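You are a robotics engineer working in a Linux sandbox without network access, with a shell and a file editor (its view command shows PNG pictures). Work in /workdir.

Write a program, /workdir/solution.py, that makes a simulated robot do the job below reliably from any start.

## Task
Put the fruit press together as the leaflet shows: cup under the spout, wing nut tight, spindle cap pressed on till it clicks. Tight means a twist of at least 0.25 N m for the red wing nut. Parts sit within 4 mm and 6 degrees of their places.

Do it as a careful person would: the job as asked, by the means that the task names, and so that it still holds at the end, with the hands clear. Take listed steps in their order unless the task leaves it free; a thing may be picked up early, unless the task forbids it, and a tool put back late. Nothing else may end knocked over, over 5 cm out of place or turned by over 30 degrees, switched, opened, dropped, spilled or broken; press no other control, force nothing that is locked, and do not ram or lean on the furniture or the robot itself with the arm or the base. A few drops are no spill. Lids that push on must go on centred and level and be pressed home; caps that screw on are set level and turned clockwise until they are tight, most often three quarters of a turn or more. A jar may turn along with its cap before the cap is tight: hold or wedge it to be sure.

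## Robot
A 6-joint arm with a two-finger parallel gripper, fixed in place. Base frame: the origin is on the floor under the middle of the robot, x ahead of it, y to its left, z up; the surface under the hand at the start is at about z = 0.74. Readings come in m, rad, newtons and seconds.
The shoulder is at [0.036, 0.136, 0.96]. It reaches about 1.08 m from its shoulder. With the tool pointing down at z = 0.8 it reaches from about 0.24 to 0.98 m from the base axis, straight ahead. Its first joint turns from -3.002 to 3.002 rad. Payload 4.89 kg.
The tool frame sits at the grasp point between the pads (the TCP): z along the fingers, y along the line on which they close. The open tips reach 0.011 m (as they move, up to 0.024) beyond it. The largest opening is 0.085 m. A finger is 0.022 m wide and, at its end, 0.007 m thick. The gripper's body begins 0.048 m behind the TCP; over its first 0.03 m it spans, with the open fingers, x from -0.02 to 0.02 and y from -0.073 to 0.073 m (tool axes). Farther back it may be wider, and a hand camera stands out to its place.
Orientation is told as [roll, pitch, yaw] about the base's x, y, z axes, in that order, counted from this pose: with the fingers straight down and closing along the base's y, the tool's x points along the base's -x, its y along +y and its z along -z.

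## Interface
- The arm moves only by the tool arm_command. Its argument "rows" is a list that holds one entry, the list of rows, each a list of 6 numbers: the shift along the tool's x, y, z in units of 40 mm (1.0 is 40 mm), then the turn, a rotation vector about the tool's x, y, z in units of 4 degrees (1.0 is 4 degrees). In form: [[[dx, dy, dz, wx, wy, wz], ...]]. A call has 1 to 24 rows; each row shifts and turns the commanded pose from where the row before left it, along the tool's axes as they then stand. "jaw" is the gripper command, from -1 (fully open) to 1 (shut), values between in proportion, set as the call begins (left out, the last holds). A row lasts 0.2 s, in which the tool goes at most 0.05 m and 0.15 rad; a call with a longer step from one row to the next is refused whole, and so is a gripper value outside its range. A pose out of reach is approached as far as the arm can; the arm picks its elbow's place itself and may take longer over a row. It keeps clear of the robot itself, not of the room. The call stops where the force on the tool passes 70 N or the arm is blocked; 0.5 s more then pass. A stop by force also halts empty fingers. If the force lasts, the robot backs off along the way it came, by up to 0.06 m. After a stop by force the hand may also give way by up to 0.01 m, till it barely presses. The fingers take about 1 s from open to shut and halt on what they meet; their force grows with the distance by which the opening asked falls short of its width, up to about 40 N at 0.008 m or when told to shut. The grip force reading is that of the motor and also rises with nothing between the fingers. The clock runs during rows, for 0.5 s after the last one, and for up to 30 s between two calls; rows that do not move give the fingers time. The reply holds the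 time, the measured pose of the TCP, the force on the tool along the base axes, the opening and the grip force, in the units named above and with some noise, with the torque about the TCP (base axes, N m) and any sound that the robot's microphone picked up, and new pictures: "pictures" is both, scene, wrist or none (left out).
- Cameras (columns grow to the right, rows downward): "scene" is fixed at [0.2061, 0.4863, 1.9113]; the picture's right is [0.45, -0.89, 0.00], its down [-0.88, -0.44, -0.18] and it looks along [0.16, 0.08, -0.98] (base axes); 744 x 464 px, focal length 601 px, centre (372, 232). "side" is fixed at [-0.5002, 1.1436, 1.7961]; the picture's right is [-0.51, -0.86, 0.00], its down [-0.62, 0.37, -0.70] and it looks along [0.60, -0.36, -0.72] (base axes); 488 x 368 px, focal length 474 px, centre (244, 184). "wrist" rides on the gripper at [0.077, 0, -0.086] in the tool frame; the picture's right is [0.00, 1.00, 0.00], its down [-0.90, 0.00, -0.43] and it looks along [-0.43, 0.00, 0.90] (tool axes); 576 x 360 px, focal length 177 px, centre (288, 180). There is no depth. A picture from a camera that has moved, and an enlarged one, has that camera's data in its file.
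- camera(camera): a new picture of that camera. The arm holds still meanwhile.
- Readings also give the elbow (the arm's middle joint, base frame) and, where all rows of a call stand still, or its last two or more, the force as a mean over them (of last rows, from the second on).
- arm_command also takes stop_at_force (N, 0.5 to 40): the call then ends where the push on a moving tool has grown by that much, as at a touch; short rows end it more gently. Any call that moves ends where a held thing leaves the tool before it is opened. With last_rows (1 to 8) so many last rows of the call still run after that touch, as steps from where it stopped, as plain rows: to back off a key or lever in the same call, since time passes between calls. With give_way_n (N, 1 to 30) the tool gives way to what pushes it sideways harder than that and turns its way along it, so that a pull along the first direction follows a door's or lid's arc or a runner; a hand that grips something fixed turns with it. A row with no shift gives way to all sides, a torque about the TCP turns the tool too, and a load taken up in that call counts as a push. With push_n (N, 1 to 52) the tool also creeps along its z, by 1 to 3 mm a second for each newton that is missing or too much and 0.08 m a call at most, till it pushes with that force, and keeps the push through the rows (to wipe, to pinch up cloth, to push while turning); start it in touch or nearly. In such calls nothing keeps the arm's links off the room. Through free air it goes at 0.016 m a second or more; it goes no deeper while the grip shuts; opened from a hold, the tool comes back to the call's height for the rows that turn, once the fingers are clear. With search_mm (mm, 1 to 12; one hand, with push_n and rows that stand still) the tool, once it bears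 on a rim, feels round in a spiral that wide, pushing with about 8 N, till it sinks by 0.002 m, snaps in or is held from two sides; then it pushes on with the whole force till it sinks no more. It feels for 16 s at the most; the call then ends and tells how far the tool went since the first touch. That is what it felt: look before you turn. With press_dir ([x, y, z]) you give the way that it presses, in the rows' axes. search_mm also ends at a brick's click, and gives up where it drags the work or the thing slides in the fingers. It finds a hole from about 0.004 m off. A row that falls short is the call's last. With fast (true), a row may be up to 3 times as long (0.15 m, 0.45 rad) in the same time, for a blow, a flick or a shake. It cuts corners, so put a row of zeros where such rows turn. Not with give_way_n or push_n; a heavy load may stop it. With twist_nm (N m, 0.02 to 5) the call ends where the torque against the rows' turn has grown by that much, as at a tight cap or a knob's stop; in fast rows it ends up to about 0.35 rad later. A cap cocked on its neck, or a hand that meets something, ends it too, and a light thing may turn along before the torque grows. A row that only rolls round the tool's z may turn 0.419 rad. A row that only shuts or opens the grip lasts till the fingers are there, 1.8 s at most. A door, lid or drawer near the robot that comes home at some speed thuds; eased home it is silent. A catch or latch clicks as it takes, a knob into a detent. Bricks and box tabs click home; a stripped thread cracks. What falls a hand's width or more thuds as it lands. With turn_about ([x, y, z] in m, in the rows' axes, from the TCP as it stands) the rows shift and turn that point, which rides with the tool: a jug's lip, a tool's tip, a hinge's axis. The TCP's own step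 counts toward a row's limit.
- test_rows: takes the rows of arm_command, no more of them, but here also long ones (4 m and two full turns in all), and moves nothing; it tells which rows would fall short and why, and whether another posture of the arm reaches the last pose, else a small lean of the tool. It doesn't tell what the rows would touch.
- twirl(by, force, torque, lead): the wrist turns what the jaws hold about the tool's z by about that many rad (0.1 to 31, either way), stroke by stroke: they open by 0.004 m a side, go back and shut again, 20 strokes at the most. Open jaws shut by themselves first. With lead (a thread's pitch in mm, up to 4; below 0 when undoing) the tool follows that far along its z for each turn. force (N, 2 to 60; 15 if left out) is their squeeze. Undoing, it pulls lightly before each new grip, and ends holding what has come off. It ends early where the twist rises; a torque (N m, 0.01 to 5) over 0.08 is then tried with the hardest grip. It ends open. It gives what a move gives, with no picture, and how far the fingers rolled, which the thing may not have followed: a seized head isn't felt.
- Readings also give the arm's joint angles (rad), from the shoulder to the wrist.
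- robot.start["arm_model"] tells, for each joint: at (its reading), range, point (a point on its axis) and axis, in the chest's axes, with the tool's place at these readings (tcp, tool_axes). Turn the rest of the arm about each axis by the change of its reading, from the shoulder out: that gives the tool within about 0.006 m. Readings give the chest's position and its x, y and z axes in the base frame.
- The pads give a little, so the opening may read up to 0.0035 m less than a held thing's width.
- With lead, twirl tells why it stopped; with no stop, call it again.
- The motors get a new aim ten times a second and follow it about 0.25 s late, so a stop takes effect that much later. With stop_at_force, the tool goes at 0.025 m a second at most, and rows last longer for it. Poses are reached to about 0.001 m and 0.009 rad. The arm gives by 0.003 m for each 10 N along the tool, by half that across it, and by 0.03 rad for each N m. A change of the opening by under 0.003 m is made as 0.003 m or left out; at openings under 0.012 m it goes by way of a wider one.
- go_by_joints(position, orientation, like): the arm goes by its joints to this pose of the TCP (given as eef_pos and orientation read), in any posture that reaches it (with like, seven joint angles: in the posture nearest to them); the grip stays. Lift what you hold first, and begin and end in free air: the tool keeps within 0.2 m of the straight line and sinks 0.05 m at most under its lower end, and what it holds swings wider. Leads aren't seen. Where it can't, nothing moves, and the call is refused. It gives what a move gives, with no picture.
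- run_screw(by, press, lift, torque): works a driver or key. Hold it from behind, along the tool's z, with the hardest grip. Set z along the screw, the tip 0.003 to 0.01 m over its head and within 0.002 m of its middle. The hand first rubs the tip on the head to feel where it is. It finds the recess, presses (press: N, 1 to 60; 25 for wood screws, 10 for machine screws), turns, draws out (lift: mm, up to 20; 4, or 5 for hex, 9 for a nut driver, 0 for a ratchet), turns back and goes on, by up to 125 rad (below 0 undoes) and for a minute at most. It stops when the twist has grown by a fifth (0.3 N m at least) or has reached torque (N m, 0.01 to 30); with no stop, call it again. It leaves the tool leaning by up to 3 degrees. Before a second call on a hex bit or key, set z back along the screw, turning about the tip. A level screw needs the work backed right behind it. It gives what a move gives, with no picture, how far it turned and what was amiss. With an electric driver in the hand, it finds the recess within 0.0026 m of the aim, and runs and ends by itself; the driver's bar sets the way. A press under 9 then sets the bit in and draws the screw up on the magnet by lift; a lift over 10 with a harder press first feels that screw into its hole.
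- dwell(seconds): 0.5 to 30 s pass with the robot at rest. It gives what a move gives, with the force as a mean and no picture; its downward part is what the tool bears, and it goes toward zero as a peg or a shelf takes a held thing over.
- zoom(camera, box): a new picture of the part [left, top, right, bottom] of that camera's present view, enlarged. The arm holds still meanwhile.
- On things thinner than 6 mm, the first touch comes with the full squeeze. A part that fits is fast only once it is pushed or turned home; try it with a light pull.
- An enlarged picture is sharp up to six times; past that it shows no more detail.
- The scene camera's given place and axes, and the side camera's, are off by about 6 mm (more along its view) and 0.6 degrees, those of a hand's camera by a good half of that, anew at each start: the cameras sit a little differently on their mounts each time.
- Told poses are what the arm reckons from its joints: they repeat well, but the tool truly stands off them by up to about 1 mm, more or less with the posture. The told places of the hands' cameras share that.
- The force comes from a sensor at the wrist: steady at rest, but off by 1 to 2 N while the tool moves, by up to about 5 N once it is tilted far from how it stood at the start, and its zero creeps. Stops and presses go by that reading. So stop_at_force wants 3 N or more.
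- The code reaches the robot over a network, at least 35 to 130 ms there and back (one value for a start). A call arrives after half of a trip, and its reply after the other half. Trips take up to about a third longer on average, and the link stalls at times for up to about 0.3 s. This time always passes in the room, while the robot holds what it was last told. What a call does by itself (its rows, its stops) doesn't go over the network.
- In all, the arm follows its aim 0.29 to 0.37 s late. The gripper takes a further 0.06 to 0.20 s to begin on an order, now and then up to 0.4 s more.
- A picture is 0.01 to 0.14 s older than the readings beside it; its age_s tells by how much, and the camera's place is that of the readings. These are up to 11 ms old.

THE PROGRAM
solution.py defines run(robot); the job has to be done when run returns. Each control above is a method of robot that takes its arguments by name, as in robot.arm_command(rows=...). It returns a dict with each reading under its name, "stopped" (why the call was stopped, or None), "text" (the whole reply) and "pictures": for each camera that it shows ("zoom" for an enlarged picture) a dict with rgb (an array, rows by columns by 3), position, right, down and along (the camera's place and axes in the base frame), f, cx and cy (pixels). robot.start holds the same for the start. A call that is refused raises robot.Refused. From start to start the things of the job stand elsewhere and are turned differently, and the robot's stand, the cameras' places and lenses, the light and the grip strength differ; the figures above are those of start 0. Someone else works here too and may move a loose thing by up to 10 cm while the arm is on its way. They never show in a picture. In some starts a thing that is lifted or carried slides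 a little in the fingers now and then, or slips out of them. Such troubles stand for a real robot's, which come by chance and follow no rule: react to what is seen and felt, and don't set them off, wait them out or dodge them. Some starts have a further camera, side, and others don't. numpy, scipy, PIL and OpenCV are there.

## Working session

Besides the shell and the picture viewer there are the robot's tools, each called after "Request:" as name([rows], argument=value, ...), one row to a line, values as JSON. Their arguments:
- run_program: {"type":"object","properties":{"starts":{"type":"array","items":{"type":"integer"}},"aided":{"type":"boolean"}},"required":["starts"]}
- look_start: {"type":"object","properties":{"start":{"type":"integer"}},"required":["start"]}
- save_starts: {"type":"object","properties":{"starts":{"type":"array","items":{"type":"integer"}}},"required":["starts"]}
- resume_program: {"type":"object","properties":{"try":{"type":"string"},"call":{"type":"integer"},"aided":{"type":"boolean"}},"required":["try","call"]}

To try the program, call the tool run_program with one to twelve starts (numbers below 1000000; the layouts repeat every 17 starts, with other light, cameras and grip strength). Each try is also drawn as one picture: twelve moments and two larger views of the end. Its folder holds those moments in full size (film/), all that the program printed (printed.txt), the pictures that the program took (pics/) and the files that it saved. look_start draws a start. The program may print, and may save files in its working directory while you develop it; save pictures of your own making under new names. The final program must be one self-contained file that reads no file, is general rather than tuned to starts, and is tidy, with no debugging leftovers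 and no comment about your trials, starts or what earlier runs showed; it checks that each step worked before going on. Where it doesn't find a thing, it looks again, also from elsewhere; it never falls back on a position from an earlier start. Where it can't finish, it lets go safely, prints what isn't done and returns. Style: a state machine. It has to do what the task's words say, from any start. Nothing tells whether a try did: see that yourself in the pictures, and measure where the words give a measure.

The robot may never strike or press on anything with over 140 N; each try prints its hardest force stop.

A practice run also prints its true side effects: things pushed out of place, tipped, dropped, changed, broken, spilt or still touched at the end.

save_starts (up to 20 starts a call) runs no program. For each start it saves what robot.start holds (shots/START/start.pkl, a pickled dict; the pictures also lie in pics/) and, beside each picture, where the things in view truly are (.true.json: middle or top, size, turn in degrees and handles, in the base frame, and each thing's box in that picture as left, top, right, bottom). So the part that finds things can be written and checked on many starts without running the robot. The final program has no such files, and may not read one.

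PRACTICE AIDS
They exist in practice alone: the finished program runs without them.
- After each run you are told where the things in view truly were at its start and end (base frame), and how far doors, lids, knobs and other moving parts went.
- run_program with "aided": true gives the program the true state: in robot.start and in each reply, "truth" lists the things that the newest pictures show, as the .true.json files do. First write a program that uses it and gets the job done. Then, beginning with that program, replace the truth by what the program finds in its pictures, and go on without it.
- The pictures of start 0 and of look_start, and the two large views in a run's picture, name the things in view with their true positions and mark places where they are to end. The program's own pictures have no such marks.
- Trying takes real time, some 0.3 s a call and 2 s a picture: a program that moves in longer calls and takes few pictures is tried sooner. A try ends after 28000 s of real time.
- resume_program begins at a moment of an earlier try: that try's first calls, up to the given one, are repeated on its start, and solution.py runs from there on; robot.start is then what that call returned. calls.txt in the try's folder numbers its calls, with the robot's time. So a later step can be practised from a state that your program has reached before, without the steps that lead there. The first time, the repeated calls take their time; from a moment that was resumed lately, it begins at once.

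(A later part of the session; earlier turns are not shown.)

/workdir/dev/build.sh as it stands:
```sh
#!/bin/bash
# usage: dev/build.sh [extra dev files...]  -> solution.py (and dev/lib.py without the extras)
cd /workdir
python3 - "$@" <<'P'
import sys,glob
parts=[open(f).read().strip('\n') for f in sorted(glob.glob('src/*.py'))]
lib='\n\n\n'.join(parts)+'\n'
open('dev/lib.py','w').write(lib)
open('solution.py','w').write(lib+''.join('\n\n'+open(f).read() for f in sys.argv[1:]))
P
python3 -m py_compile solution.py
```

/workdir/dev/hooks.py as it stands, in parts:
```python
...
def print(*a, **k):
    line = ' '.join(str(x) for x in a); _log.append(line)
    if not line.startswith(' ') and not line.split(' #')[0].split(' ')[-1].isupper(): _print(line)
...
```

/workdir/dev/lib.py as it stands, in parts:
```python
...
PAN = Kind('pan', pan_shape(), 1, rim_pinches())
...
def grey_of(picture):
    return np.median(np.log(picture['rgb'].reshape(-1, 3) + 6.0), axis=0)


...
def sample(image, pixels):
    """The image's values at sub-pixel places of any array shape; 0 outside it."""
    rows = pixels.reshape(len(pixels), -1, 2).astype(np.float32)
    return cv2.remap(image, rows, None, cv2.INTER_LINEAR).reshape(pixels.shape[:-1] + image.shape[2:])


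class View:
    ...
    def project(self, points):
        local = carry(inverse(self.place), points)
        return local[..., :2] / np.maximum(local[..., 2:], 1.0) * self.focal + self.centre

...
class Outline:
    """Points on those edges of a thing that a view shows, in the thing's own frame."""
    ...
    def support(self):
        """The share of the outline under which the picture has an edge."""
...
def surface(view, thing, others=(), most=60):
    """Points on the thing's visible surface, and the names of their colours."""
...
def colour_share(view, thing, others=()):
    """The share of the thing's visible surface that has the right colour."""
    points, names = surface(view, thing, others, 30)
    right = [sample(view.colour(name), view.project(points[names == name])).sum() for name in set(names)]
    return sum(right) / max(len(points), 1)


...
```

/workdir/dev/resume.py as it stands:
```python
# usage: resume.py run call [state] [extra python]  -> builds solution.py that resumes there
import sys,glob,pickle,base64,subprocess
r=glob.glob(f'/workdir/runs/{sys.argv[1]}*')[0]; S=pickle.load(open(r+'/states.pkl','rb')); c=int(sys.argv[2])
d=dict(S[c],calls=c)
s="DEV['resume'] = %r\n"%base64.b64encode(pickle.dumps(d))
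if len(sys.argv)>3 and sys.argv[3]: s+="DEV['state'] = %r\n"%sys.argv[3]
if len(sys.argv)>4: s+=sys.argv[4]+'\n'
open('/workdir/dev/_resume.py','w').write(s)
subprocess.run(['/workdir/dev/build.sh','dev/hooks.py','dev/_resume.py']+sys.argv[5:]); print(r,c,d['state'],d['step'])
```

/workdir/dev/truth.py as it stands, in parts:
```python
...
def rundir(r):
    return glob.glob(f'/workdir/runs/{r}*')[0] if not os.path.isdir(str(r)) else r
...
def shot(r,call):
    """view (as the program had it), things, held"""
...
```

```bash
cd /workdir; ls runs; cat dev/truth.py dev/ov.py
```

```text
002_start7
003_start7
004_start4
005_start3
007_start0
007_start1
007_start2
007_start3
007_start4
007_start5
007_start6
007_start7
007_start8
008_start13
009_start13
010_start13
011_start1
011_start10
011_start11
011_start4
import json,pickle,numpy as np,sys
sys.path.insert(0,'/workdir/dev')
from lib import *
np.set_printoptions(precision=2,suppress=True,linewidth=170)
def truth_things(things):
    out=[]
    for t in things:
        c=np.array(t['centre'])*1e3; y=np.radians(t['yaw']); n=t['name']; z=t['foot_top_z'][0]*1e3
        if n=='press stand': y-=np.pi/2; out.append((STAND,flat(*(c-42*heading(y))[:2],z,y)))
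        elif 'cup' in n: out.append((CUP,flat(*c[:2],z,y)))
        elif 'pan' in n: y-=np.pi/2; out.append((PAN,flat(*(c-18.5*heading(y))[:2],z,y)))
        elif 'cage' in n: out.append((CAGE,flat(*c[:2],z,y+np.pi/10)))
        elif n=='stave': out.append((STAVE,flat(*c[:2],z,y)))
        elif 'board' in n: y+=np.pi/2; out.append((BOARD,flat(*(c-28*heading(y))[:2],z,y)))
        elif 'block' in n: out.append((BLOCK,flat(*c[:2],z,y+np.pi/2)))
    st=[T for k,T in out if k is STAVE]
    if len(st)==10: out.append((RACK,flat(*np.mean([T[:2,3] for T in st],0),740,yaw_of(st[0]))))
    return out
def layout(n):
    return truth_things(json.load(open(f'/workdir/shots/{n%17}/pics/000_scene.true.json'))['things'])
def grid(ims,cols,out):
    h=max(i.shape[0] for i in ims); w=max(i.shape[1] for i in ims); o=[]
    for i in ims:
        c=np.zeros((h,w,3),np.uint8); c[:i.shape[0],:i.shape[1]]=i; o.append(c)
    while len(o)%cols: o.append(np.zeros((h,w,3),np.uint8))
    cv2.imwrite(out,np.vstack([np.hstack(o[k:k+cols]) for k in range(0,len(o),cols)]))
def overlay(view,things,scale=1,step=None,colour=(0,255,0)):
    im=cv2.resize(view.rgb[:,:,::-1].astype(np.uint8),None,fx=scale,fy=scale,interpolation=cv2.INTER_CUBIC)
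    for t in things:
        o=Outline(view,t,things)
        for u,v in (o.pixels()[0]+.5)*scale: im[int(v),int(u)]=colour
    return im
import glob,os
def rundir(r):
    return glob.glob(f'/workdir/runs/{r}*')[0] if not os.path.isdir(str(r)) else r
def pic(r,call,name='*'):
    f=glob.glob(f'{rundir(r)}/pics/{call:03d}_{name}.png')[0]
    d=json.load(open(f[:-4]+'.json')); d['rgb']=cv2.imread(f)[:,:,::-1].copy(); return d
def state(r,call):
    S=pickle.load(open(rundir(r)+'/states.pkl','rb')); k=max(c for c in S if c<=call); return S[k]
def world(d):
    K={k.name:k for k in globals().values() if isinstance(k,Kind)}
    T=[Thing(K[n].shape,p,K[n]) for n,p,c,_ in d['things']]
    for t,(_,_,c,_) in zip(T,d['things']): t.carrier=None if c is None else T[c]
    return T
KINDS={k.name:k for k in list(globals().values()) if isinstance(k,Kind)}
def shot(r,call):
    """view (as the program had it), things, held"""
    d=pickle.load(open(rundir(r)+'/views.pkl','rb'))[call]
    fs=[f for f in sorted(glob.glob(rundir(r)+'/pics/*.png'),key=lambda f:int(os.path.basename(f).split('_')[0])) if not os.path.basename(f).startswith('000')]
    n=max(x['n'] for x in pickle.load(open(rundir(r)+'/views.pkl','rb')).values())+1
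    f=fs[len(fs)-n+d['n']]
    p=json.load(open(f[:-4]+'.json')); p['rgb']=cv2.imread(f)[:,:,::-1].copy()
    v=View(p,inverse(camera_pose(p))@d['place'],d['grey'],[hand_at(d['tool'],d['opening'])]); v.d=d; v.pic=p
    mk=lambda L:[Thing(KINDS[n].shape,T,KINDS[n]) for n,T in L]
    return v,mk(d['things']),mk(d['held'])
def drawn(v,things,held=(),scale=1.5,dots=True):
    im=cv2.resize(v.rgb[:,:,::-1].astype(np.uint8),None,fx=scale,fy=scale,interpolation=cv2.INTER_CUBIC); A=list(things)+list(held)
    for t in A if dots else ():
        if not v.shows(v.project(t.corners)).any(): continue
        o=Outline(v,t,A,most=200,spacing=6)
        for u,w in (o.pixels()[0]+.5)*scale-.5: im[int(w):int(w)+2,int(u):int(u)+2]=(0,255,255) if t in held else (0,255,0)
    return im
# usage: ov.py run first last|call,call,.. [cols] [scale] [nodots]
from truth import *
r=sys.argv[1]; C=sorted(pickle.load(open(rundir(r)+'/views.pkl','rb')))
if '-' in sys.argv[2]: a,b=map(int,sys.argv[2].split('-')); C=[c for c in C if a<=c<=b]
else: C=[int(c) for c in sys.argv[2].split(',')]
cols=int(sys.argv[3]) if len(sys.argv)>3 else 3; sc=float(sys.argv[4]) if len(sys.argv)>4 else 1.0
ims=[]
for c in C:
    v,T,H=shot(r,c); im=drawn(v,T,H,1.5*max(1,sc),len(sys.argv)<=5); k=sc*576/im.shape[1]; im=cv2.resize(im,None,fx=k,fy=k,interpolation=cv2.INTER_AREA)
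    cv2.putText(im,'%d %s'%(c,v.d['name']),(4,14),0,.5,(0,255,255),1); ims.append(im)
grid(ims,cols,'/workdir/pics/m1.png')
```

```bash
cd /workdir; grep -v '^   #' runs/011_start10/log.txt | cut -c1-330 | head -60
```

```text
 SURVEY #0-5 cpu25.3 stand:0.58,0.26,0.23,0.16 rack:0.77,0.38,0.34,0.18 leaflet:0.54,0.38,0.22,0.11 pan:0.50,0.41,0.37,0.37 cage:0.48,0.47,0.40,0.23 cup:0.40,0.39,0.14,0.13 plate:0.76,0.74,0.20,0.16 wing nut:0.65,0.61,0.32,0.28 board:0.72,0.62,0.61,0.39 block:0.73,0.67,0.63,0.45 cap:0.56,0.55,0.51,0.20
stand 393 666 34; rack 649 558 -37; leaflet 587 808 48; pan 284 928 128; cage 110 798 -19; cup 363 441 0; plate 509 401 0; wing nut 258 583 16; board 773 284 -67; board 561 449 39; block 701 171 -46; block 659 274 -84; cap 413 872 0 Tstand(12.9 -4.8 -0.0 1 t0)
 CALIBRATE #5-15 cpu5.0 stand:0.60,0.60,0.55,0.55 cam[3.8 -0.2 -2.1 | 0.4 -0.3 -0.2] stand[379.6 671.9 740.0 | -0.0 -0.0 33.3] Tstand(-0.2 0.8 -0.0 0 t0)
cup PLAN #15-15 cpu0.1 pitch 0 tip [ 0.  0. 30.] roll 0.2/2.3
cup APPROACH #15-18 cpu0.5 cup:0.79,0.77,0.11,0.09 plate:0.47 wing nut:0.79 dcup[1.3 -3.2 -0.0 | -0.0 0.0 0.0] dplate[2.2 -3.3 -0.0 | 0.0 0.0 0.0] dwing nut[-1.1 -0.7 -0.0 | 0.0 0.0 -0.5] Tstand(-0.2 0.8 -0.0 0 t0) Tcup(-1.0 0.6 -0.0 0 t0)
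cup AIM #18-20 cpu0.1 cup:0.88 dcup[0.6 0.2 -0.0 | 0.0 -0.0 -0.0] Tstand(-0.2 0.8 -0.0 0 t0) Tcup(-0.4 0.7 -0.0 -0 t0)
cup GRASP #20-24 cpu0.0
cup CARRY #24-27 cpu0.2 stand:0.56 dstand[0.1 0.0 0.0 | -0.0 0.0 0.0] Tstand(-0.2 0.9 -0.0 0 t0) Tcup(0.2 0.8 1.0 -0 t0)
cup ALIGN #27-29 cpu0.4 cup:0.75,0.74 stand:0.37 dstand[0.1 0.0 -0.0 | -0.0 0.0 -0.1] slide[-0.0 -0.1 0.6 | 0.1 -0.0 0.0] Tstand(-0.0 1.0 -0.0 0 t0) Tcup(-0.5 1.6 0.0 -0 t0)
   short 0.3
cup INSERT #29-31 cpu0.0
cup RELEASE #31-33 cpu0.0
   check 0.93 [-0.7 -0.1 0.1 | -0.1 0.3 -0.0]
cup CHECK #33-34 cpu0.2 cup:0.94,0.93 dcup[-0.6 -0.0 0.0 | -0.1 0.1 0.0] Tstand(-0.0 1.0 -0.0 0 t0) Tcup(-1.1 0.6 0.0 -0 t0)
pan PLAN #34-34 cpu0.1 pitch 0 tip [-19.64  73.31   6.5 ] roll -1.3/0.3
pan APPROACH #34-37 cpu1.3 pan:0.40,0.39,0.32,0.31 cage:0.40 cap:0.61 dpan[2.0 -0.1 0.0 | -0.0 -0.0 0.6] dcage[-5.5 -0.5 -0.0 | 0.0 -0.0 -0.1] dcap[0.9 1.1 -0.0 | 0.0 -0.0 -0.0] Tstand(-0.0 1.0 -0.0 0 t0) Tpan(-0.1 0.4 -0.0 0 t0)
pan AIM #37-39 cpu0.1 pan:0.18 Tstand(-0.0 1.0 -0.0 0 t0) Tpan(-0.1 0.4 -0.0 0 t0)
pan APPROACH #39-42 cpu0.9 pan:0.35,0.35,0.29,0.29 cage:0.41 cap:0.61 dpan[0.2 0.1 0.0 | -0.0 -0.0 -0.1] dcage[0.4 0.1 -0.0 | 0.0 -0.0 -0.0] dcap[-0.2 0.1 -0.0 | -0.0 -0.0 0.0] Tstand(-0.0 1.0 -0.0 0 t0) Tpan(-0.3 0.6 -0.0 -0 t0)
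pan AIM #42-44 cpu0.2 pan:0.20 Tstand(-0.0 1.0 -0.0 0 t0) Tpan(-0.3 0.6 -0.0 -0 t0)
pan APPROACH #44-47 cpu1.2 pan:0.38,0.38,0.32,0.30 cage:0.41 cap:0.65 dpan[0.0 -0.1 0.0 | -0.0 -0.0 -0.0] dcage[-0.4 -0.0 -0.0 | 0.0 -0.0 -0.2] dcap[-0.1 0.2 -0.0 | -0.0 0.0 0.0] Tstand(-0.0 1.0 -0.0 0 t0) Tpan(-0.3 0.6 -0.0 -0 t0)
pan AIM #47-49 cpu0.1 pan:0.29 Tstand(-0.0 1.0 -0.0 0 t0) Tpan(-0.3 0.6 -0.0 -0 t0)
pan APPROACH #49-52 cpu0.7 pan:0.31,0.31,0.27,0.24 cage:0.42 cap:0.64 dpan[-0.2 -0.1 0.0 | -0.0 -0.0 -0.0] dcage[0.2 -0.3 -0.0 | 0.0 -0.0 0.2] dcap[0.5 -0.1 -0.0 | 0.0 -0.0 -0.0] Tstand(-0.0 1.0 -0.0 0 t0) Tpan(-0.1 0.5 -0.0 -0 t0)
pan AIM #52-54 cpu0.2 pan:0.10 Tstand(-0.0 1.0 -0.0 0 t0) Tpan(-0.1 0.5 -0.0 -0 t0)
pan APPROACH #54-57 cpu1.3 pan:0.37,0.37,0.30,0.29 cage:0.41 cap:0.59 dpan[0.1 0.1 0.0 | -0.0 -0.0 0.1] dcage[0.0 0.0 -0.0 | 0.0 -0.0 0.1] dcap[-0.3 0.0 -0.0 | 0.0 -0.0 0.0] Tstand(-0.0 1.0 -0.0 0 t0) Tpan(-0.2 0.6 0.0 -0 t0)
pan AIM #57-59 cpu0.2 pan:0.17 Tstand(-0.0 1.0 -0.0 0 t0) Tpan(-0.2 0.6 0.0 -0 t0)
pan APPROACH #59-62 cpu1.3 pan:0.30,0.30,0.25,0.24 cage:0.42 cap:0.67 dpan[0.1 -0.2 0.0 | -0.0 -0.0 0.1] dcage[-0.3 0.3 -0.0 | 0.0 -0.0 -0.1] dcap[-0.1 0.1 -0.0 | -0.0 -0.0 -0.0] Tstand(-0.0 1.0 -0.0 0 t0) Tpan(-0.2 0.8 0.0 0 t0)
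pan AIM #62-64 cpu0.2 pan:0.17 Tstand(-0.0 1.0 -0.0 0 t0) Tpan(-0.2 0.8 0.0 0 t0)
pan APPROACH #64-67 cpu1.0 pan:0.40,0.38,0.33,0.31 cage:0.41 cap:0.53 dpan[-0.2 1.0 0.0 | -0.0 -0.0 -0.1] dcage[-0.2 -0.5 -0.0 | 0.0 -0.0 0.1] dcap[-0.0 -0.3 -0.0 | 0.0 -0.0 -0.0] Tstand(-0.0 1.0 -0.0 0 t0) Tpan(-0.9 -0.0 0.0 0 t0)
pan AIM #67-69 cpu0.2 pan:0.15 Tstand(-0.0 1.0 -0.0 0 t0) Tpan(-0.9 -0.0 0.0 0 t0)
pan APPROACH #69-72 cpu1.1 pan:0.33,0.33,0.28,0.25 cage:0.42 cap:0.65 dpan[-0.3 -0.8 0.0 | -0.0 -0.0 -0.1] dcage[0.4 0.6 -0.0 | 0.0 -0.0 0.0] dcap[0.1 0.1 -0.0 | 0.0 -0.0 0.0] Tstand(-0.0 1.0 -0.0 0 t0) Tpan(-0.1 0.3 0.0 -0 t0)
pan AIM #72-74 cpu0.1 pan:0.20 Tstand(-0.0 1.0 -0.0 0 t0) Tpan(-0.1 0.3 0.0 -0 t0)
pan APPROACH #74-74 cpu0.0
!Traceback (most recent call last):
  File "solution.py", line 1356, in run
    job.run()
    ~~~~~~~^^
  File "solution.py", line 1033, in run
    state = state()
  File "solution.py", line 1325, in g
    try: return f(job)
                ~^^^^^
  File "solution.py", line 1131, in approach
    self.count('went for the part', 8)
    ~~~~~~~~~~^^^^^^^^^^^^^^^^^^^^^^^^
  File "solution.py", line 1040, in count
    raise GiveUp(f'{what} too often')
<run_path>.GiveUp: went for the part too often
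```

View /workdir/start0/pics/000_scene.png

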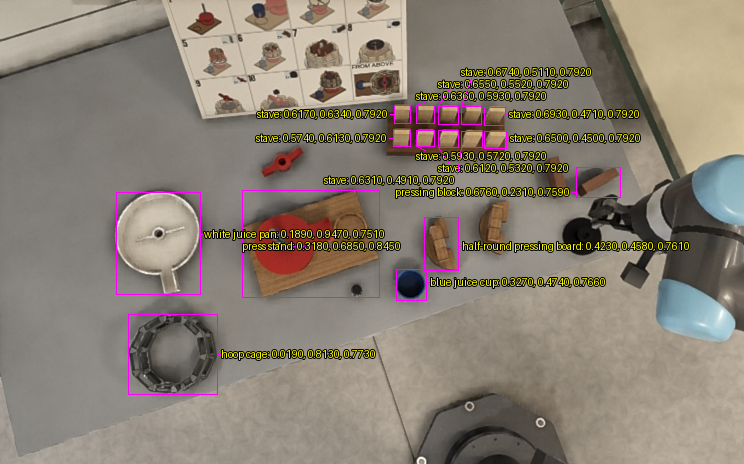

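```bash
cd /workdir/dev; python3 ov.py 011_start10 37,39,52,54 2 1.3; python3 - <<'E'
from truth import *
for c in (37,39,52,54):
    v,T,H=shot('011_start10',c); t=[x for x in T if x.kind is PAN][0]
    o=Outline(v,t,T); pts,n=surface(v,t,T,30)
    logs=np.log(cv2.GaussianBlur(v.rgb,(0,0),1)+6)-v.grey
    tones=logs@np.array([[1,-1,0],[0,-1,1],[1/3,1/3,1/3]]).T
    s=sample(np.float32(tones),v.project(pts))
    print(c,o.support(),o.seen,colour_share(v,t,T),np.percentile(s,[10,50,90],axis=0).T.ravel(),v.grey, grey_of(v.pic))
E
```

```text
37 0.542069107310216 1.0 0.53734803 [-0.03 -0.    0.02 -0.05 -0.02  0.02 -0.15  0.07  0.21] [5.07 4.99 4.91] [4.88 4.84 4.8 ]
39 0.3649036253576809 0.8821428571428571 0.13451965 [-0.06 -0.01  0.01 -0.04 -0.01  0.04 -0.4  -0.08  0.08] [5.07 4.99 4.91] [4.82 4.77 4.72]
52 0.5599751481213855 1.0 0.30722454 [-0.03 -0.    0.02 -0.05 -0.02  0.02 -0.24 -0.02  0.12] [5.07 4.99 4.91] [4.79 4.74 4.7 ]
54 0.42555374783709454 0.8807829181494662 0.05018029 [-0.06 -0.01  0.01 -0.04 -0.01  0.04 -0.46 -0.13  0.02] [5.07 4.99 4.91] [4.76 4.72 4.66]
```

View /workdir/pics/m1.png

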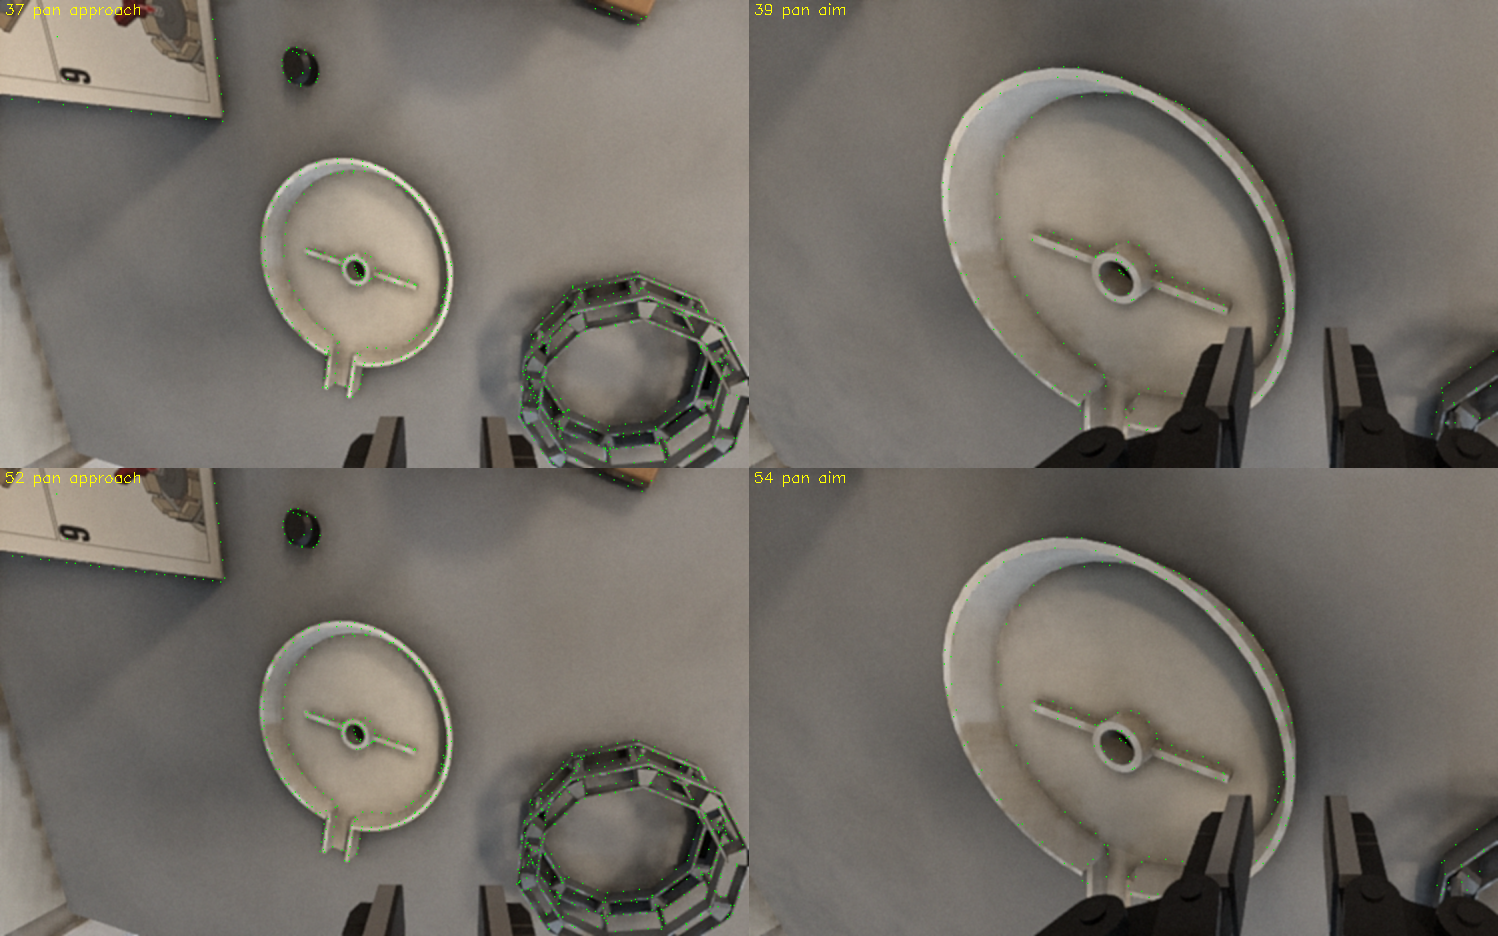

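```bash
cd /workdir; tail -n 42 runs/011_start1/log.txt | head -28 | cut -c1-300; echo; tail -n 26 runs/011_start11/log.txt | head -12| cut -c1-300
```

```text
stave 10 GRASP #269-273 cpu0.0
stave 10 CARRY #273-276 cpu0.3 stand:0.35 dstand[0.1 -0.1 -0.0 | 0.0 0.0 0.9] Tstand(1.3 -0.8 -0.0 0 t0) Tcage(0.6 -0.0 -0.0 0 t0) Tstave(0.6 -0.0 -0.2 0 t0)
stave 10 ALIGN #276-278 cpu0.6 stave:0.50,0.49 stand:0.35 cage:0.41 dstand[-0.3 -0.1 -0.0 | 0.0 0.0 -0.2] dcage[0.2 -0.5 0.0 | -0.2 0.0 -0.1] slide[2.0 -0.0 -4.4 | -0.3 -1.0 0.2] Tstand(1.2 -1.2 -0.0 0 t0) Tcage(0.3 -0.5 -0.0 0 t0) Tstave(-0.8 -0.5 3.9 0 t2)
stave 10 ALIGN #278-280 cpu0.7 stave:0.57,0.47 stand:0.32 cage:0.40 dstand[0.2 0.1 -0.0 | -0.0 -0.0 -0.4] dcage[-0.0 0.0 -0.0 | -0.0 0.0 -0.1] slide[-1.1 0.0 2.2 | 0.1 0.3 0.4] Tstand(1.2 -0.9 -0.0 -0 t0) Tcage(0.3 -0.4 -0.0 -0 t0) Tstave(1.2 0.6 1.9 -1 t1)
   #281 t482.6 stop_at_force=5.00 z183.9 F [0.6, 0.0, 0.3] M [0.1, 0.01, 0.02] w8.8/44N stopped in row 19: touch STOP
   short 7.7
stave 10 INSERT #280-282 cpu0.0
stave 10 ALIGN #282-284 cpu0.5 stave:0.59,0.49 stand:0.31 cage:0.35 dstand[0.2 0.1 -0.0 | -0.0 -0.0 -0.2] dcage[-0.1 0.1 -0.0 | 0.1 -0.0 0.1] slide[2.6 -0.2 3.6 | -0.3 -2.6 0.6] Tstand(1.3 -0.7 -0.0 -1 t0) Tcage(1.4 0.7 -0.0 0 t0) Tstave(0.3 -0.3 -1.1 -1 t4)
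stave 10 ALIGN #284-286 cpu0.4 stave:0.62,0.55 stand:0.30 cage:0.38 dstand[0.1 0.6 0.0 | -0.0 0.0 -0.4] dcage[-0.4 -0.1 -0.0 | -0.1 -0.1 0.1] slide[-0.3 0.1 1.1 | 0.1 -0.1 -0.2] Tstand(0.8 -0.3 -0.0 -1 t0) Tcage(1.0 0.9 -0.0 0 t0) Tstave(0.0 -0.0 -1.0 -2 t4)
   #287 t490.9 stop_at_force=5.00 z234.3 F [1.6, 1.3, -2.0] M [0.1, 0.05, -0.03] w8.8/43N stopped in row 8: touch STOP
   short 53.4
stave 10 INSERT #286-288 cpu0.0
stave 10 ALIGN #288-290 cpu0.6 stave:0.57,0.57 stand:0.32 cage:0.38 dstand[-0.4 0.0 0.0 | 0.0 0.0 -0.4] dcage[-0.1 -0.4 0.0 | 0.1 0.1 -0.6] slide[-0.6 -0.1 -0.1 | -0.1 0.3 0.1] Tstand(0.5 -0.6 -0.0 -1 t0) Tcage(0.7 -0.2 -0.0 1 t0) Tstave(1.0 0.9 -2.1 -1 t4)
   #291 t496.7 stop_at_force=5.00 z226.4 F [0.4, 0.1, -0.5] M [0.08, 0.04, 0.01] w8.8/43N stopped in row 10: touch STOP
   short 45.7
stave 10 INSERT #290-292 cpu0.0
stave 10 ALIGN #292-294 cpu0.7 stave:0.52,0.48 stand:0.28 cage:0.37 dcage[-0.6 -0.2 -0.0 | -0.1 -0.1 -0.8] slide[0.1 -0.0 -0.3 | -0.1 -0.0 0.0] Tstand(0.5 -0.6 -0.0 -1 t0) Tcage(0.1 0.2 -0.0 1 t0) Tstave(1.7 0.3 -2.0 -1 t3)
   #295 t502.3 stop_at_force=5.00 z234.7 F [1.1, 0.3, -2.0] M [0.1, -0.05, 0.0] w8.8/43N stopped in row 8: touch STOP
   short 54.2
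stave 10 INSERT #294-296 cpu0.0
stave 10 ALIGN #296-298 cpu0.6 stave:0.56,0.48 stand:0.32 cage:0.39 dstand[-0.3 0.0 0.0 | -0.0 0.0 -0.5] dcage[-0.0 -0.4 0.0 | -0.0 0.0 -0.5] slide[-3.3 0.1 -2.3 | 0.2 2.6 0.0] Tstand(0.3 -0.8 -0.0 -2 t0) Tcage(0.8 0.0 -0.0 0 t0) Tstave(1.8 0.2 -1.0 -1 t1)
stave 10 ALIGN #298-300 cpu0.6 stave:0.53,0.44 stand:0.30 cage:0.38 dcage[-0.0 0.1 0.0 | 0.0 -0.1 -0.0] slide[2.9 -0.1 2.8 | -0.1 -2.4 0.3] Tstand(0.3 -0.8 -0.0 -2 t0) Tcage(0.9 0.1 -0.0 0 t0) Tstave(0.8 -0.8 -2.0 -1 t3)
   #301 t511.8 stop_at_force=5.00 z186.9 F [0.5, 0.1, -0.7] M [0.03, -0.07, 0.04] w8.8/42N stopped in row 19: touch STOP
   short 6.0
stave 10 INSERT #300-302 cpu0.0
stave 10 ALIGN #302-302 cpu0.0
!Traceback (most recent call last):
  File "solution.py", line 1356, in run

stave 4 INSERT #90-92 cpu0.0
   #93 t197.2 jaw=0.43 z179.0 F [-0.1, -0.2, 0.7] M [0.03, -0.03, -0.02] w24.9/0N 
stave 4 RELEASE #92-94 cpu0.0
   check 0.81 [-5.4 0.0 3.7 | 0.2 1.6 -1.2]
stave 4 CHECK #94-95 cpu0.1 stave:0.83,0.81 dstave[-0.7 -0.1 0.0 | 0.2 -0.1 -1.2] Tstand(-0.5 -0.3 -0.0 -0 t0) Tcage(1.0 -1.2 0.0 0 t0) Tstave(1.4 -0.7 0.1 -0 t0)
stave 3 PLAN #95-95 cpu0.0 pitch 0 tip [ 0.  0. 70.] roll 1.4/1.4
   #96 t200.4 jaw=0.43 z221.5 F [0.0, 0.0, -0.2] M [0.0, -0.01, -0.02] w24.9/0N 
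stave 3 APPROACH #95-98 cpu0.4 rack:0.69 plate:0.64 board:0.58 drack[-0.1 -0.3 0.0 | -0.0 -0.0 -0.0] dplate[-0.2 -0.2 -0.0 | 0.0 -0.0 -0.0] dboard[0.3 -0.2 -0.0 | 0.0 -0.0 -0.0] Tstand(-0.5 -0.3 -0.0 -0 t0) Tcage(1.0 -1.2 0.0 0 t0) Tstave(-0.0 -0.6 -0.0 -0 t0)
stave 3 AIM #98-100 cpu0.1 stave:0.84 dstave[0.5 -0.1 0.0 | 0.1 0.0 -0.0] Tstand(-0.5 -0.3 -0.0 -0 t0) Tcage(1.0 -1.2 0.0 0 t0) Tstave(0.2 -1.1 -0.0 -0 t0)
   #102 t208.9 stop_at_force=6.00 z102.7 F [0.1, -0.3, 0.4] M [0.06, 0.02, 0.0] w24.9/0N 
   #103 t210.5 jaw=0.97 z102.6 F [0.1, -0.7, 0.3] M [0.13, 0.01, 0.0] w8.7/37N 
stave 3 GRASP #100-104 cpu0.0
```

```bash
cd /workdir/dev; python3 ov.py 011_start1 276,278,284,290,294,300 2 1.3
```

```text
Traceback (most recent call last):
  File "/workdir/dev/ov.py", line 9, in <module>
    v,T,H=shot(r,c); im=drawn(v,T,H,1.5*max(1,sc),len(sys.argv)<=5); k=sc*576/im.shape[1]; im=cv2.resize(im,None,fx=k,fy=k,interpolation=cv2.INTER_AREA)
          ~~~~^^^^^
  File "/workdir/dev/truth.py", line 49, in shot
    d=pickle.load(open(rundir(r)+'/views.pkl','rb'))[call]
      ~~~~~~~~~~~~~~~~~~~~~~~~~~~~~~~~~~~~~~~~~~~~~~^^^^^^
KeyError: 276
```

View /workdir/pics/m1.png

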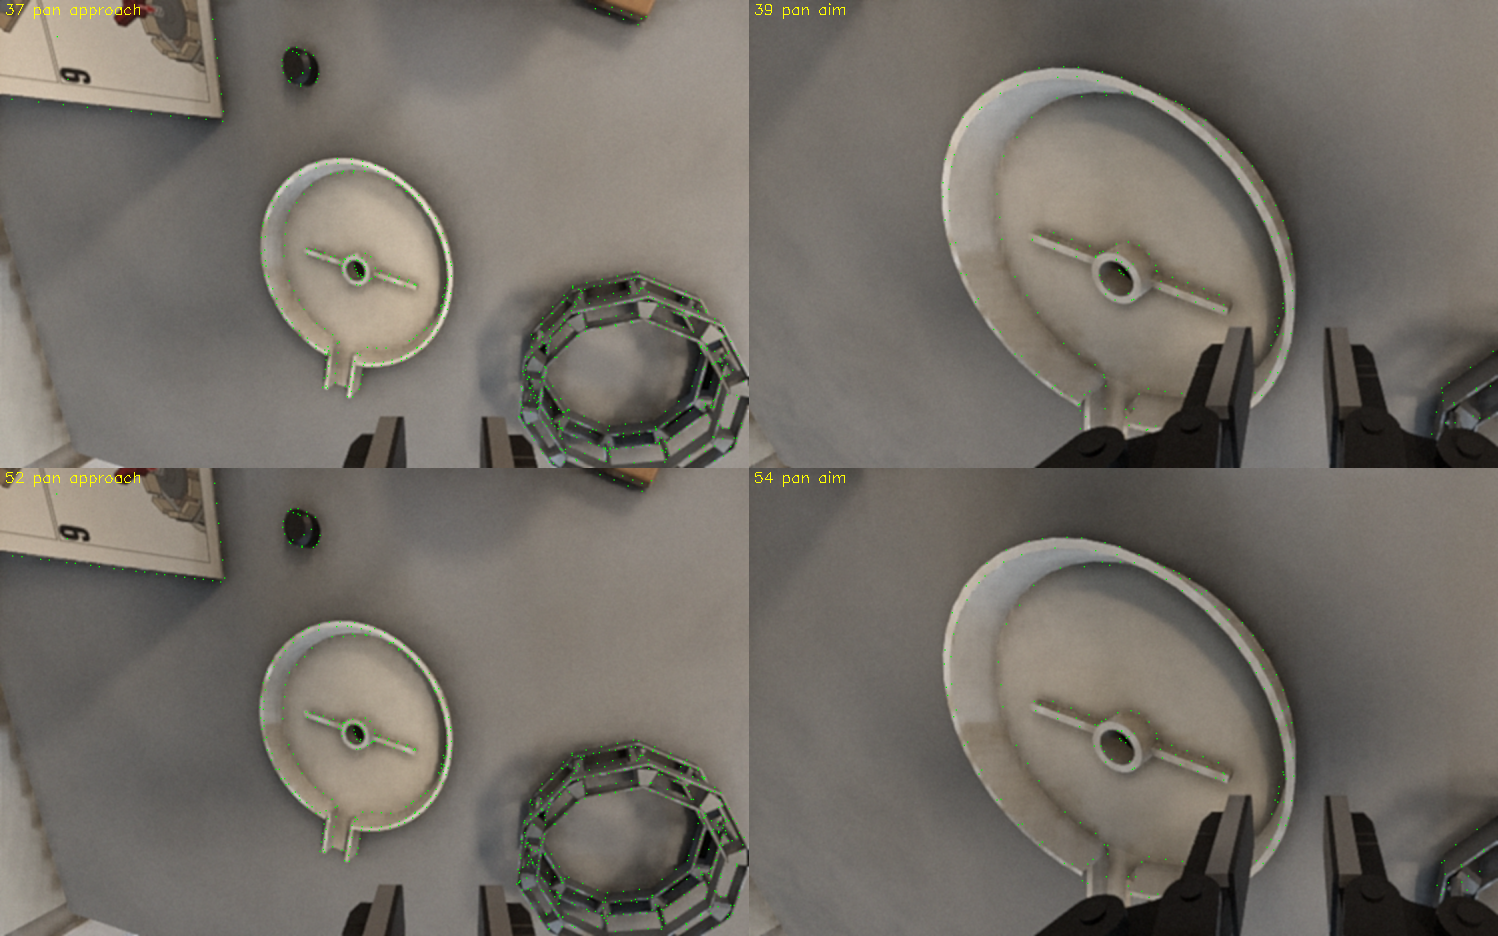

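```bash
cd /workdir/dev; sed -i "s|return glob.glob(f'/workdir/runs/{r}\*')\[0\] if not|return sorted(glob.glob(f'/workdir/runs/{r}*'),key=len)[0] if not|" truth.py; sed -i "s|r=glob.glob(f'/workdir/runs/{sys.argv\[1\]}\*')\[0\]|r=sorted(glob.glob(f'/workdir/runs/{sys.argv[1]}*'),key=len)[0]|" resume.py; python3 ov.py 011_start1 $(python3 -c "
from truth import *
print(','.join(str(c) for c in sorted(pickle.load(open(rundir('011_start1')+'/views.pkl','rb'))) if 275<=c<=286))") 2 1.3
```

```text
(no output)
```

View /workdir/pics/m1.png

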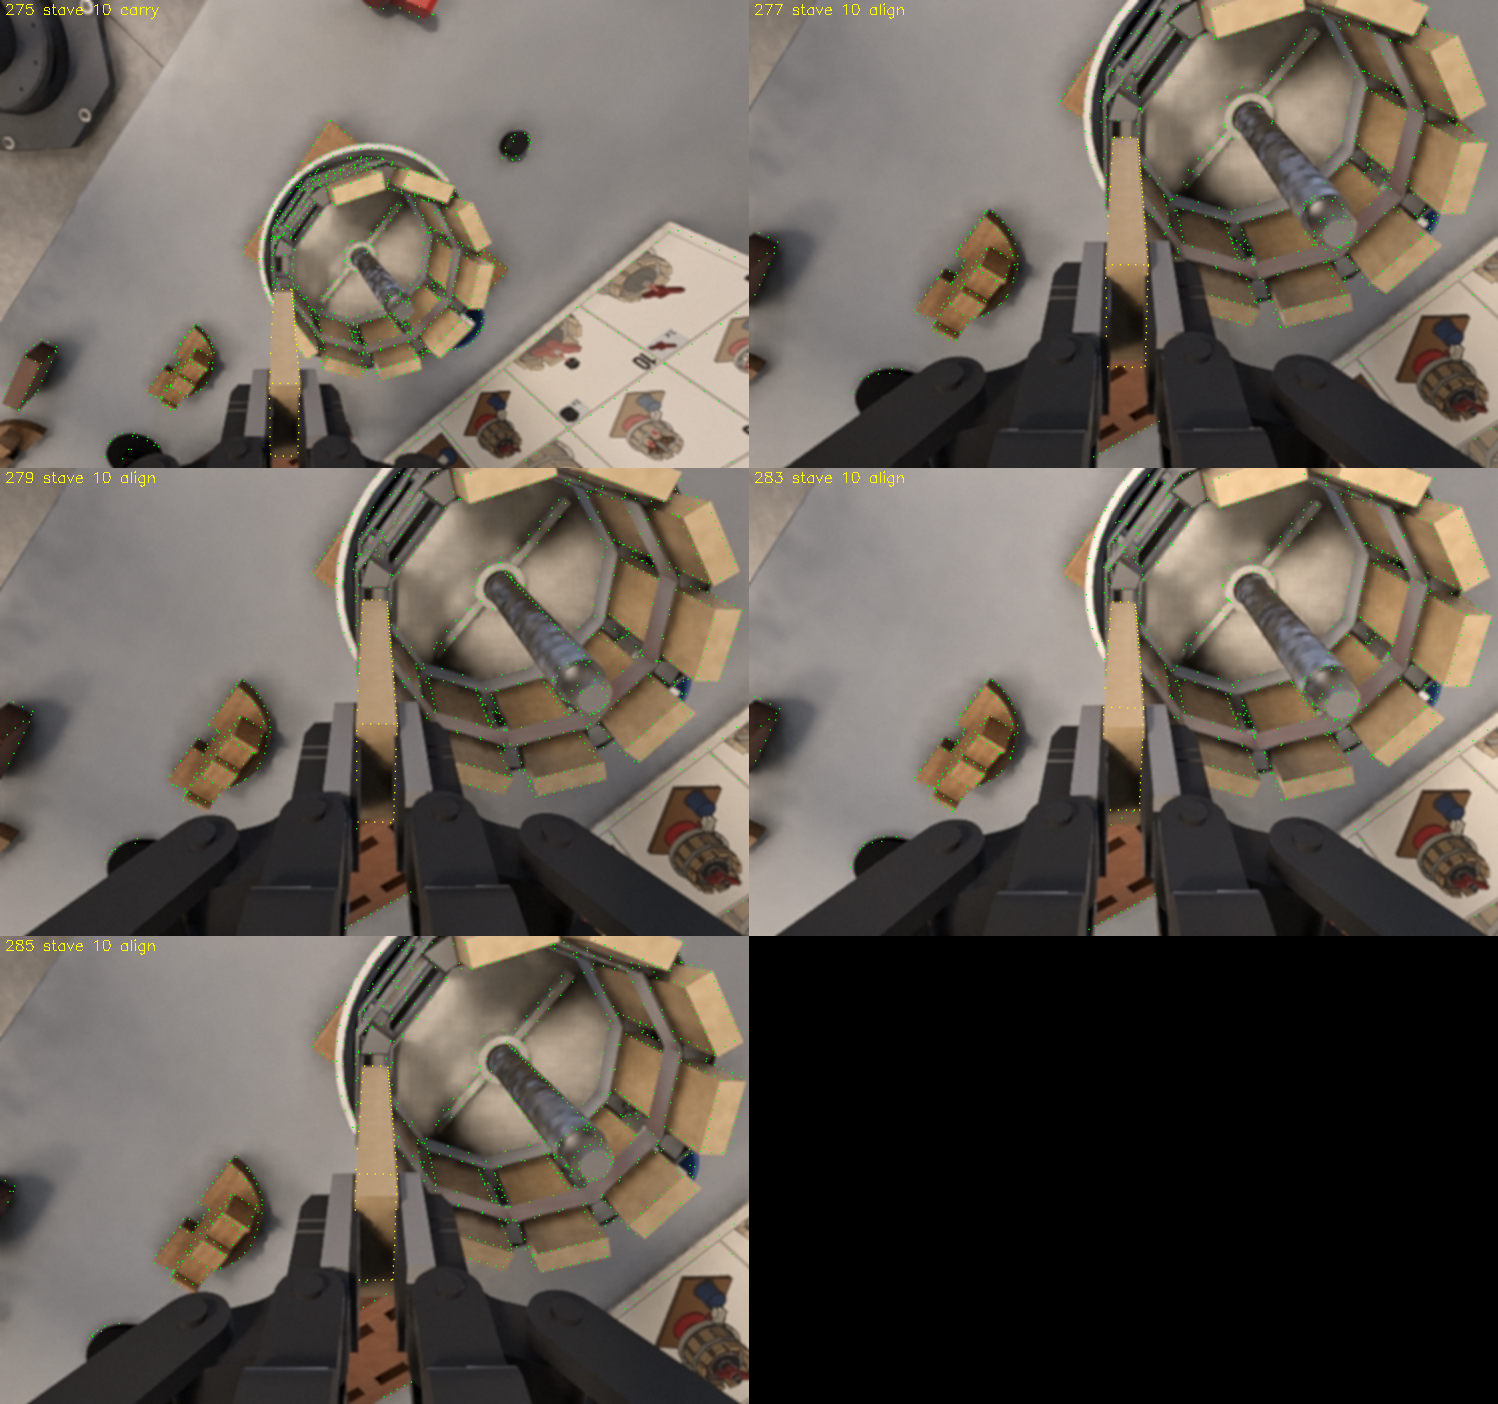

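```bash
cd /workdir; for s in 1 4 11; do grep -E '^(pan|cage|board 1|board 2) (CARRY|ALIGN|CHECK)' runs/011_start$s/log.txt | sed -E 's/ cpu[0-9.]+//; s/ dstand\[[^]]*\]//; s/ #[0-9-]+//' | cut -c1-200; echo; done; grep -hE '^stave [0-9]+ CARRY' runs/011_start{1,4}/log.txt | grep -oE 'Tstave.*' | tr '\n' ' '; cat dev/p1.py dev/d3.py
```

```text
pan CARRY
pan ALIGN pan:0.35,0.35 stand:0.44 slide[0.1 0.4 0.2 | 0.3 0.3 0.0] Tstand(1.4 0.1 -0.0 1 t0) Tpan(0.9 -0.4 1.0 1 t0)
pan CHECK pan:0.37,0.36 dpan[-0.9 1.2 0.0 | -0.3 0.1 0.0] Tstand(1.4 0.1 -0.0 1 t0) Tpan(0.4 0.6 0.0 1 t0)
cage CARRY stand:0.41 Tstand(1.0 -0.4 -0.0 1 t0) Tcage(1.1 -0.5 1.0 -0 t0)
cage ALIGN cage:0.34,0.34 stand:0.37 slide[0.2 0.3 0.6 | 0.0 -0.2 -0.3] Tstand(0.9 -0.4 -0.0 0 t0) Tcage(0.1 0.5 -0.0 0 t0)
cage CHECK cage:0.34,0.34 dcage[-0.4 -0.8 -0.0 | -0.0 0.0 0.3] Tstand(0.9 -0.4 -0.0 0 t0) Tcage(0.1 0.3 -0.0 1 t0) Tcage(0.1 0.3 -0.0 1 t0)

pan CARRY
pan ALIGN pan:0.59,0.59 stand:0.49 slide[-1.0 -0.6 -0.1 | -0.4 -0.1 0.0] Tstand(0.5 -0.5 -0.0 -0 t0) Tpan(0.5 0.7 -0.0 -0 t0)
pan CHECK pan:0.57,0.55 dpan[-0.2 -1.0 0.1 | 0.0 0.3 -0.3] Tstand(0.5 -0.5 -0.0 -0 t0) Tpan(0.9 1.5 0.1 -1 t0)
cage CARRY stand:0.51 Tstand(0.6 -0.3 -0.0 -1 t0) Tcage(0.2 1.5 2.0 0 t1)
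cage ALIGN cage:0.46,0.45 stand:0.39 slide[-0.1 -0.2 0.1 | 0.6 -0.6 0.0] Tstand(1.0 -0.6 -0.0 -1 t0) Tcage(-0.3 1.1 1.0 0 t0)
cage CHECK cage:0.45,0.43 dcage[0.2 0.5 0.0 | 0.4 0.2 0.0] Tstand(1.0 -0.6 -0.0 -1 t0) Tcage(1.1 1.5 -0.0 0 t0) Tcage(1.1 1.5 -0.0 0 t0)
board 1 CARRY
board 1 ALIGN board:0.72,0.72 stand:0.34 slide[-0.6 -0.7 -0.1 | -0.2 0.2 -0.0] Tstand(0.9 -0.5 -0.0 -3 t0) Tcage(0.1 1.6 0.0 1 t0) Tboard(1.9 1.3 1.0 0 t0)
board 1 ALIGN board:0.13,0.08 stand:0.35 slide[17.7 0.0 17.4 | 0.1 -5.7 0.0] Tstand(0.9 -0.2 0.0 -2 t0) Tcage(1.2 0.9 0.0 2 t0)
board 1 ALIGN board:0.16,0.12 stand:0.30 slide[11.3 0.5 17.4 | 0.5 5.0 -0.1] Tstand(1.2 -0.0 0.0 -4 t0) Tcage(1.5 1.1 0.0 -0 t0)
board 1 ALIGN board:0.15,0.12 stand:0.34 slide[15.3 1.0 16.2 | 0.8 3.5 -0.1] Tstand(0.7 -0.1 0.0 -4 t0) Tcage(1.0 1.1 0.0 0 t0)
board 1 ALIGN board:0.15,0.12 stand:0.37 slide[14.5 0.2 9.0 | 0.5 1.3 0.3] Tstand(0.5 -0.1 0.0 -4 t0) Tcage(0.8 1.0 0.0 0 t0)
board 1 ALIGN board:0.10,0.06 stand:0.34 slide[-3.2 0.7 3.7 | 0.0 -1.1 -0.5] Tstand(0.8 -0.1 0.0 -4 t0) Tcage(1.0 1.0 0.0 0 t0)
board 1 ALIGN board:0.11,0.10 stand:0.35 slide[-1.5 0.2 3.1 | -0.0 -1.3 -0.2] Tstand(0.6 -0.1 0.0 -4 t0) Tcage(0.8 1.1 0.0 -0 t0)
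board 1 CHECK board:0.64,0.62 dboard[0.3 1.1 0.1 | -0.1 0.2 1.8] Tstand(0.6 -0.1 0.0 -4 t0) Tcage(0.8 1.1 0.0 -0 t0) Tboard(1.6 0.4 0.1 -0 t0)

pan CARRY
pan ALIGN pan:0.50,0.49 stand:0.42 slide[-0.4 -0.1 -1.1 | 0.2 -0.0 -0.0] Tstand(0.2 -0.8 -0.0 0 t0) Tpan(0.1 -1.1 3.0 0 t0)
pan CHECK pan:0.50,0.46 dpan[-0.6 -0.5 -0.0 | 0.5 -0.0 -0.1] Tstand(0.2 -0.8 -0.0 0 t0) Tpan(0.4 -1.4 -0.0 0 t0)
cage CARRY stand:0.38 Tstand(-0.2 -0.7 -0.0 -0 t0) Tcage(2.2 -1.6 13.0 -0 t3)
cage ALIGN cage:0.27,0.19 stand:0.34 slide[0.2 -0.3 7.7 | -1.0 -0.4 -0.0] Tstand(0.1 -0.6 -0.0 -0 t0) Tcage(0.5 -0.5 2.0 -0 t1)
cage ALIGN cage:0.39,0.37 stand:0.33 slide[-0.1 -0.6 -2.0 | -1.0 -0.1 0.1] Tstand(-0.3 -0.4 -0.0 -0 t0) Tcage(0.2 -0.3 1.0 -0 t0)
cage CHECK cage:0.36,0.32 dcage[1.4 0.2 0.0 | 0.2 -0.2 0.2] Tstand(-0.3 -0.4 -0.0 -0 t0) Tcage(0.3 -1.2 -0.0 0 t0) Tcage(0.3 -1.2 -0.0 0 t0)

Tstave(0.5 -0.1 -0.0 0 t0) Tstave(-0.1 -0.4 0.0 1 t0) Tstave(0.1 -0.4 0.1 -0 t1) Tstave(1.2 0.9 0.1 0 t0) Tstave(1.0 0.6 0.1 0 t0) Tstave(0.1 0.6 1.1 -0 t0) Tstave(1.4 0.2 0.0 0 t0) Tstave(-0.1 0.5 -0.0 0 t0) Tstave(0.6 -0.0 -0.2 0 t0) Tstave(0.5 1.1 -0.7 0 t1) Tstave(1.2 0.9 0.0 -0 t0) Tstave(-0.1 3.2 0.2 -0 t0) Tstave(-0.4 1.1 1.3 1 t0) Tstave(0.1 2.0 1.0 -0 t0) Tstave(-0.0 2.0 -0.6 0 t1) Tstave(0.6 0.9 0.8 0 t1) Tstave(1.0 1.4 0.8 -1 t0) Tstave(-0.2 1.0 0.8 1 t0) Tstave(0.4 1.3 0.5 -1 t0) from truth import *
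import time
class Fake(Job):
    def __init__(s,n):
        s.things=[Thing(k.shape,T,k) for k,T in layout(n)]; s.fitted={}; s.tries=Counter()
for n in range(17):
    j=Fake(n); out=[]; t0=time.time()
    for st in STEPS:
        if st.name in('board 2','block 2') or st.kind in (PLATE,NUT,CAP): continue
        j.choose() ; j.step=st
        j.part=min([t for t in j.all_of(st.kind) if t not in j.fitted.values()],key=lambda t:np.linalg.norm(t.middle[:2]))
        try:
            j.plan(); pick=j.part.place@j.hold.tool; g=j.seat()@j.goal
            a=room(pick,j.hold.pinch.opening,j.without(j.part)); b=room(g@j.hold.tool,j.hold.pinch.width+LET_GO,j.without(j.part))
            hov=posture(shifted(g@j.hold.tool,st.hover*Z)).stretch
            if st.kind is not STAVE or j.hold.pitch or hov>REACH: out.append('%s p%.0f r%.1f/%.1f%s'%(st.name,np.degrees(j.hold.pitch),a,b,' HOV%.0f'%hov if hov>REACH else ''))
        except GiveUp: out.append(st.name+' NONE'); g=j.seat()
        j.part.place=g; j.fitted[st.name]=j.part
        if st.name=='board 1':
            t=Thing(BOARD.shape,g@flat(0,0,0,np.pi),BOARD); j.things.append(t); j.fitted['board 2']=t
    print(n,'%.0fs'%(time.time()-t0),'; '.join(out))
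from truth import *
d=state('008',6); W=world(d); known=[t for t in W if t.kind in (STAND,RACK,STAVE,LEAFLET)]
for call,side in ((5,0),(6,.42)):
    p=pic('008',call); v=View(p,np.eye(4),grey_of(pic('008',0,'scene')))
    m=Thing(PAN.shape,flat(0,0,TABLE),PAN)
    c=760*heading(d['bearing']+side); print(c)
    for g in guesses(v,m,known,(c,340),PAN.shape.radius/25,5): print('   g',g[:2,3],np.degrees(yaw_of(g)))
    for mark,t in detect(v,m,known,(c,340),5):
        o=Outline(v,t); print(round(mark,2),t.place[:2,3],np.degrees(yaw_of(t.place)),o.support(),colour_share(v,t))
```

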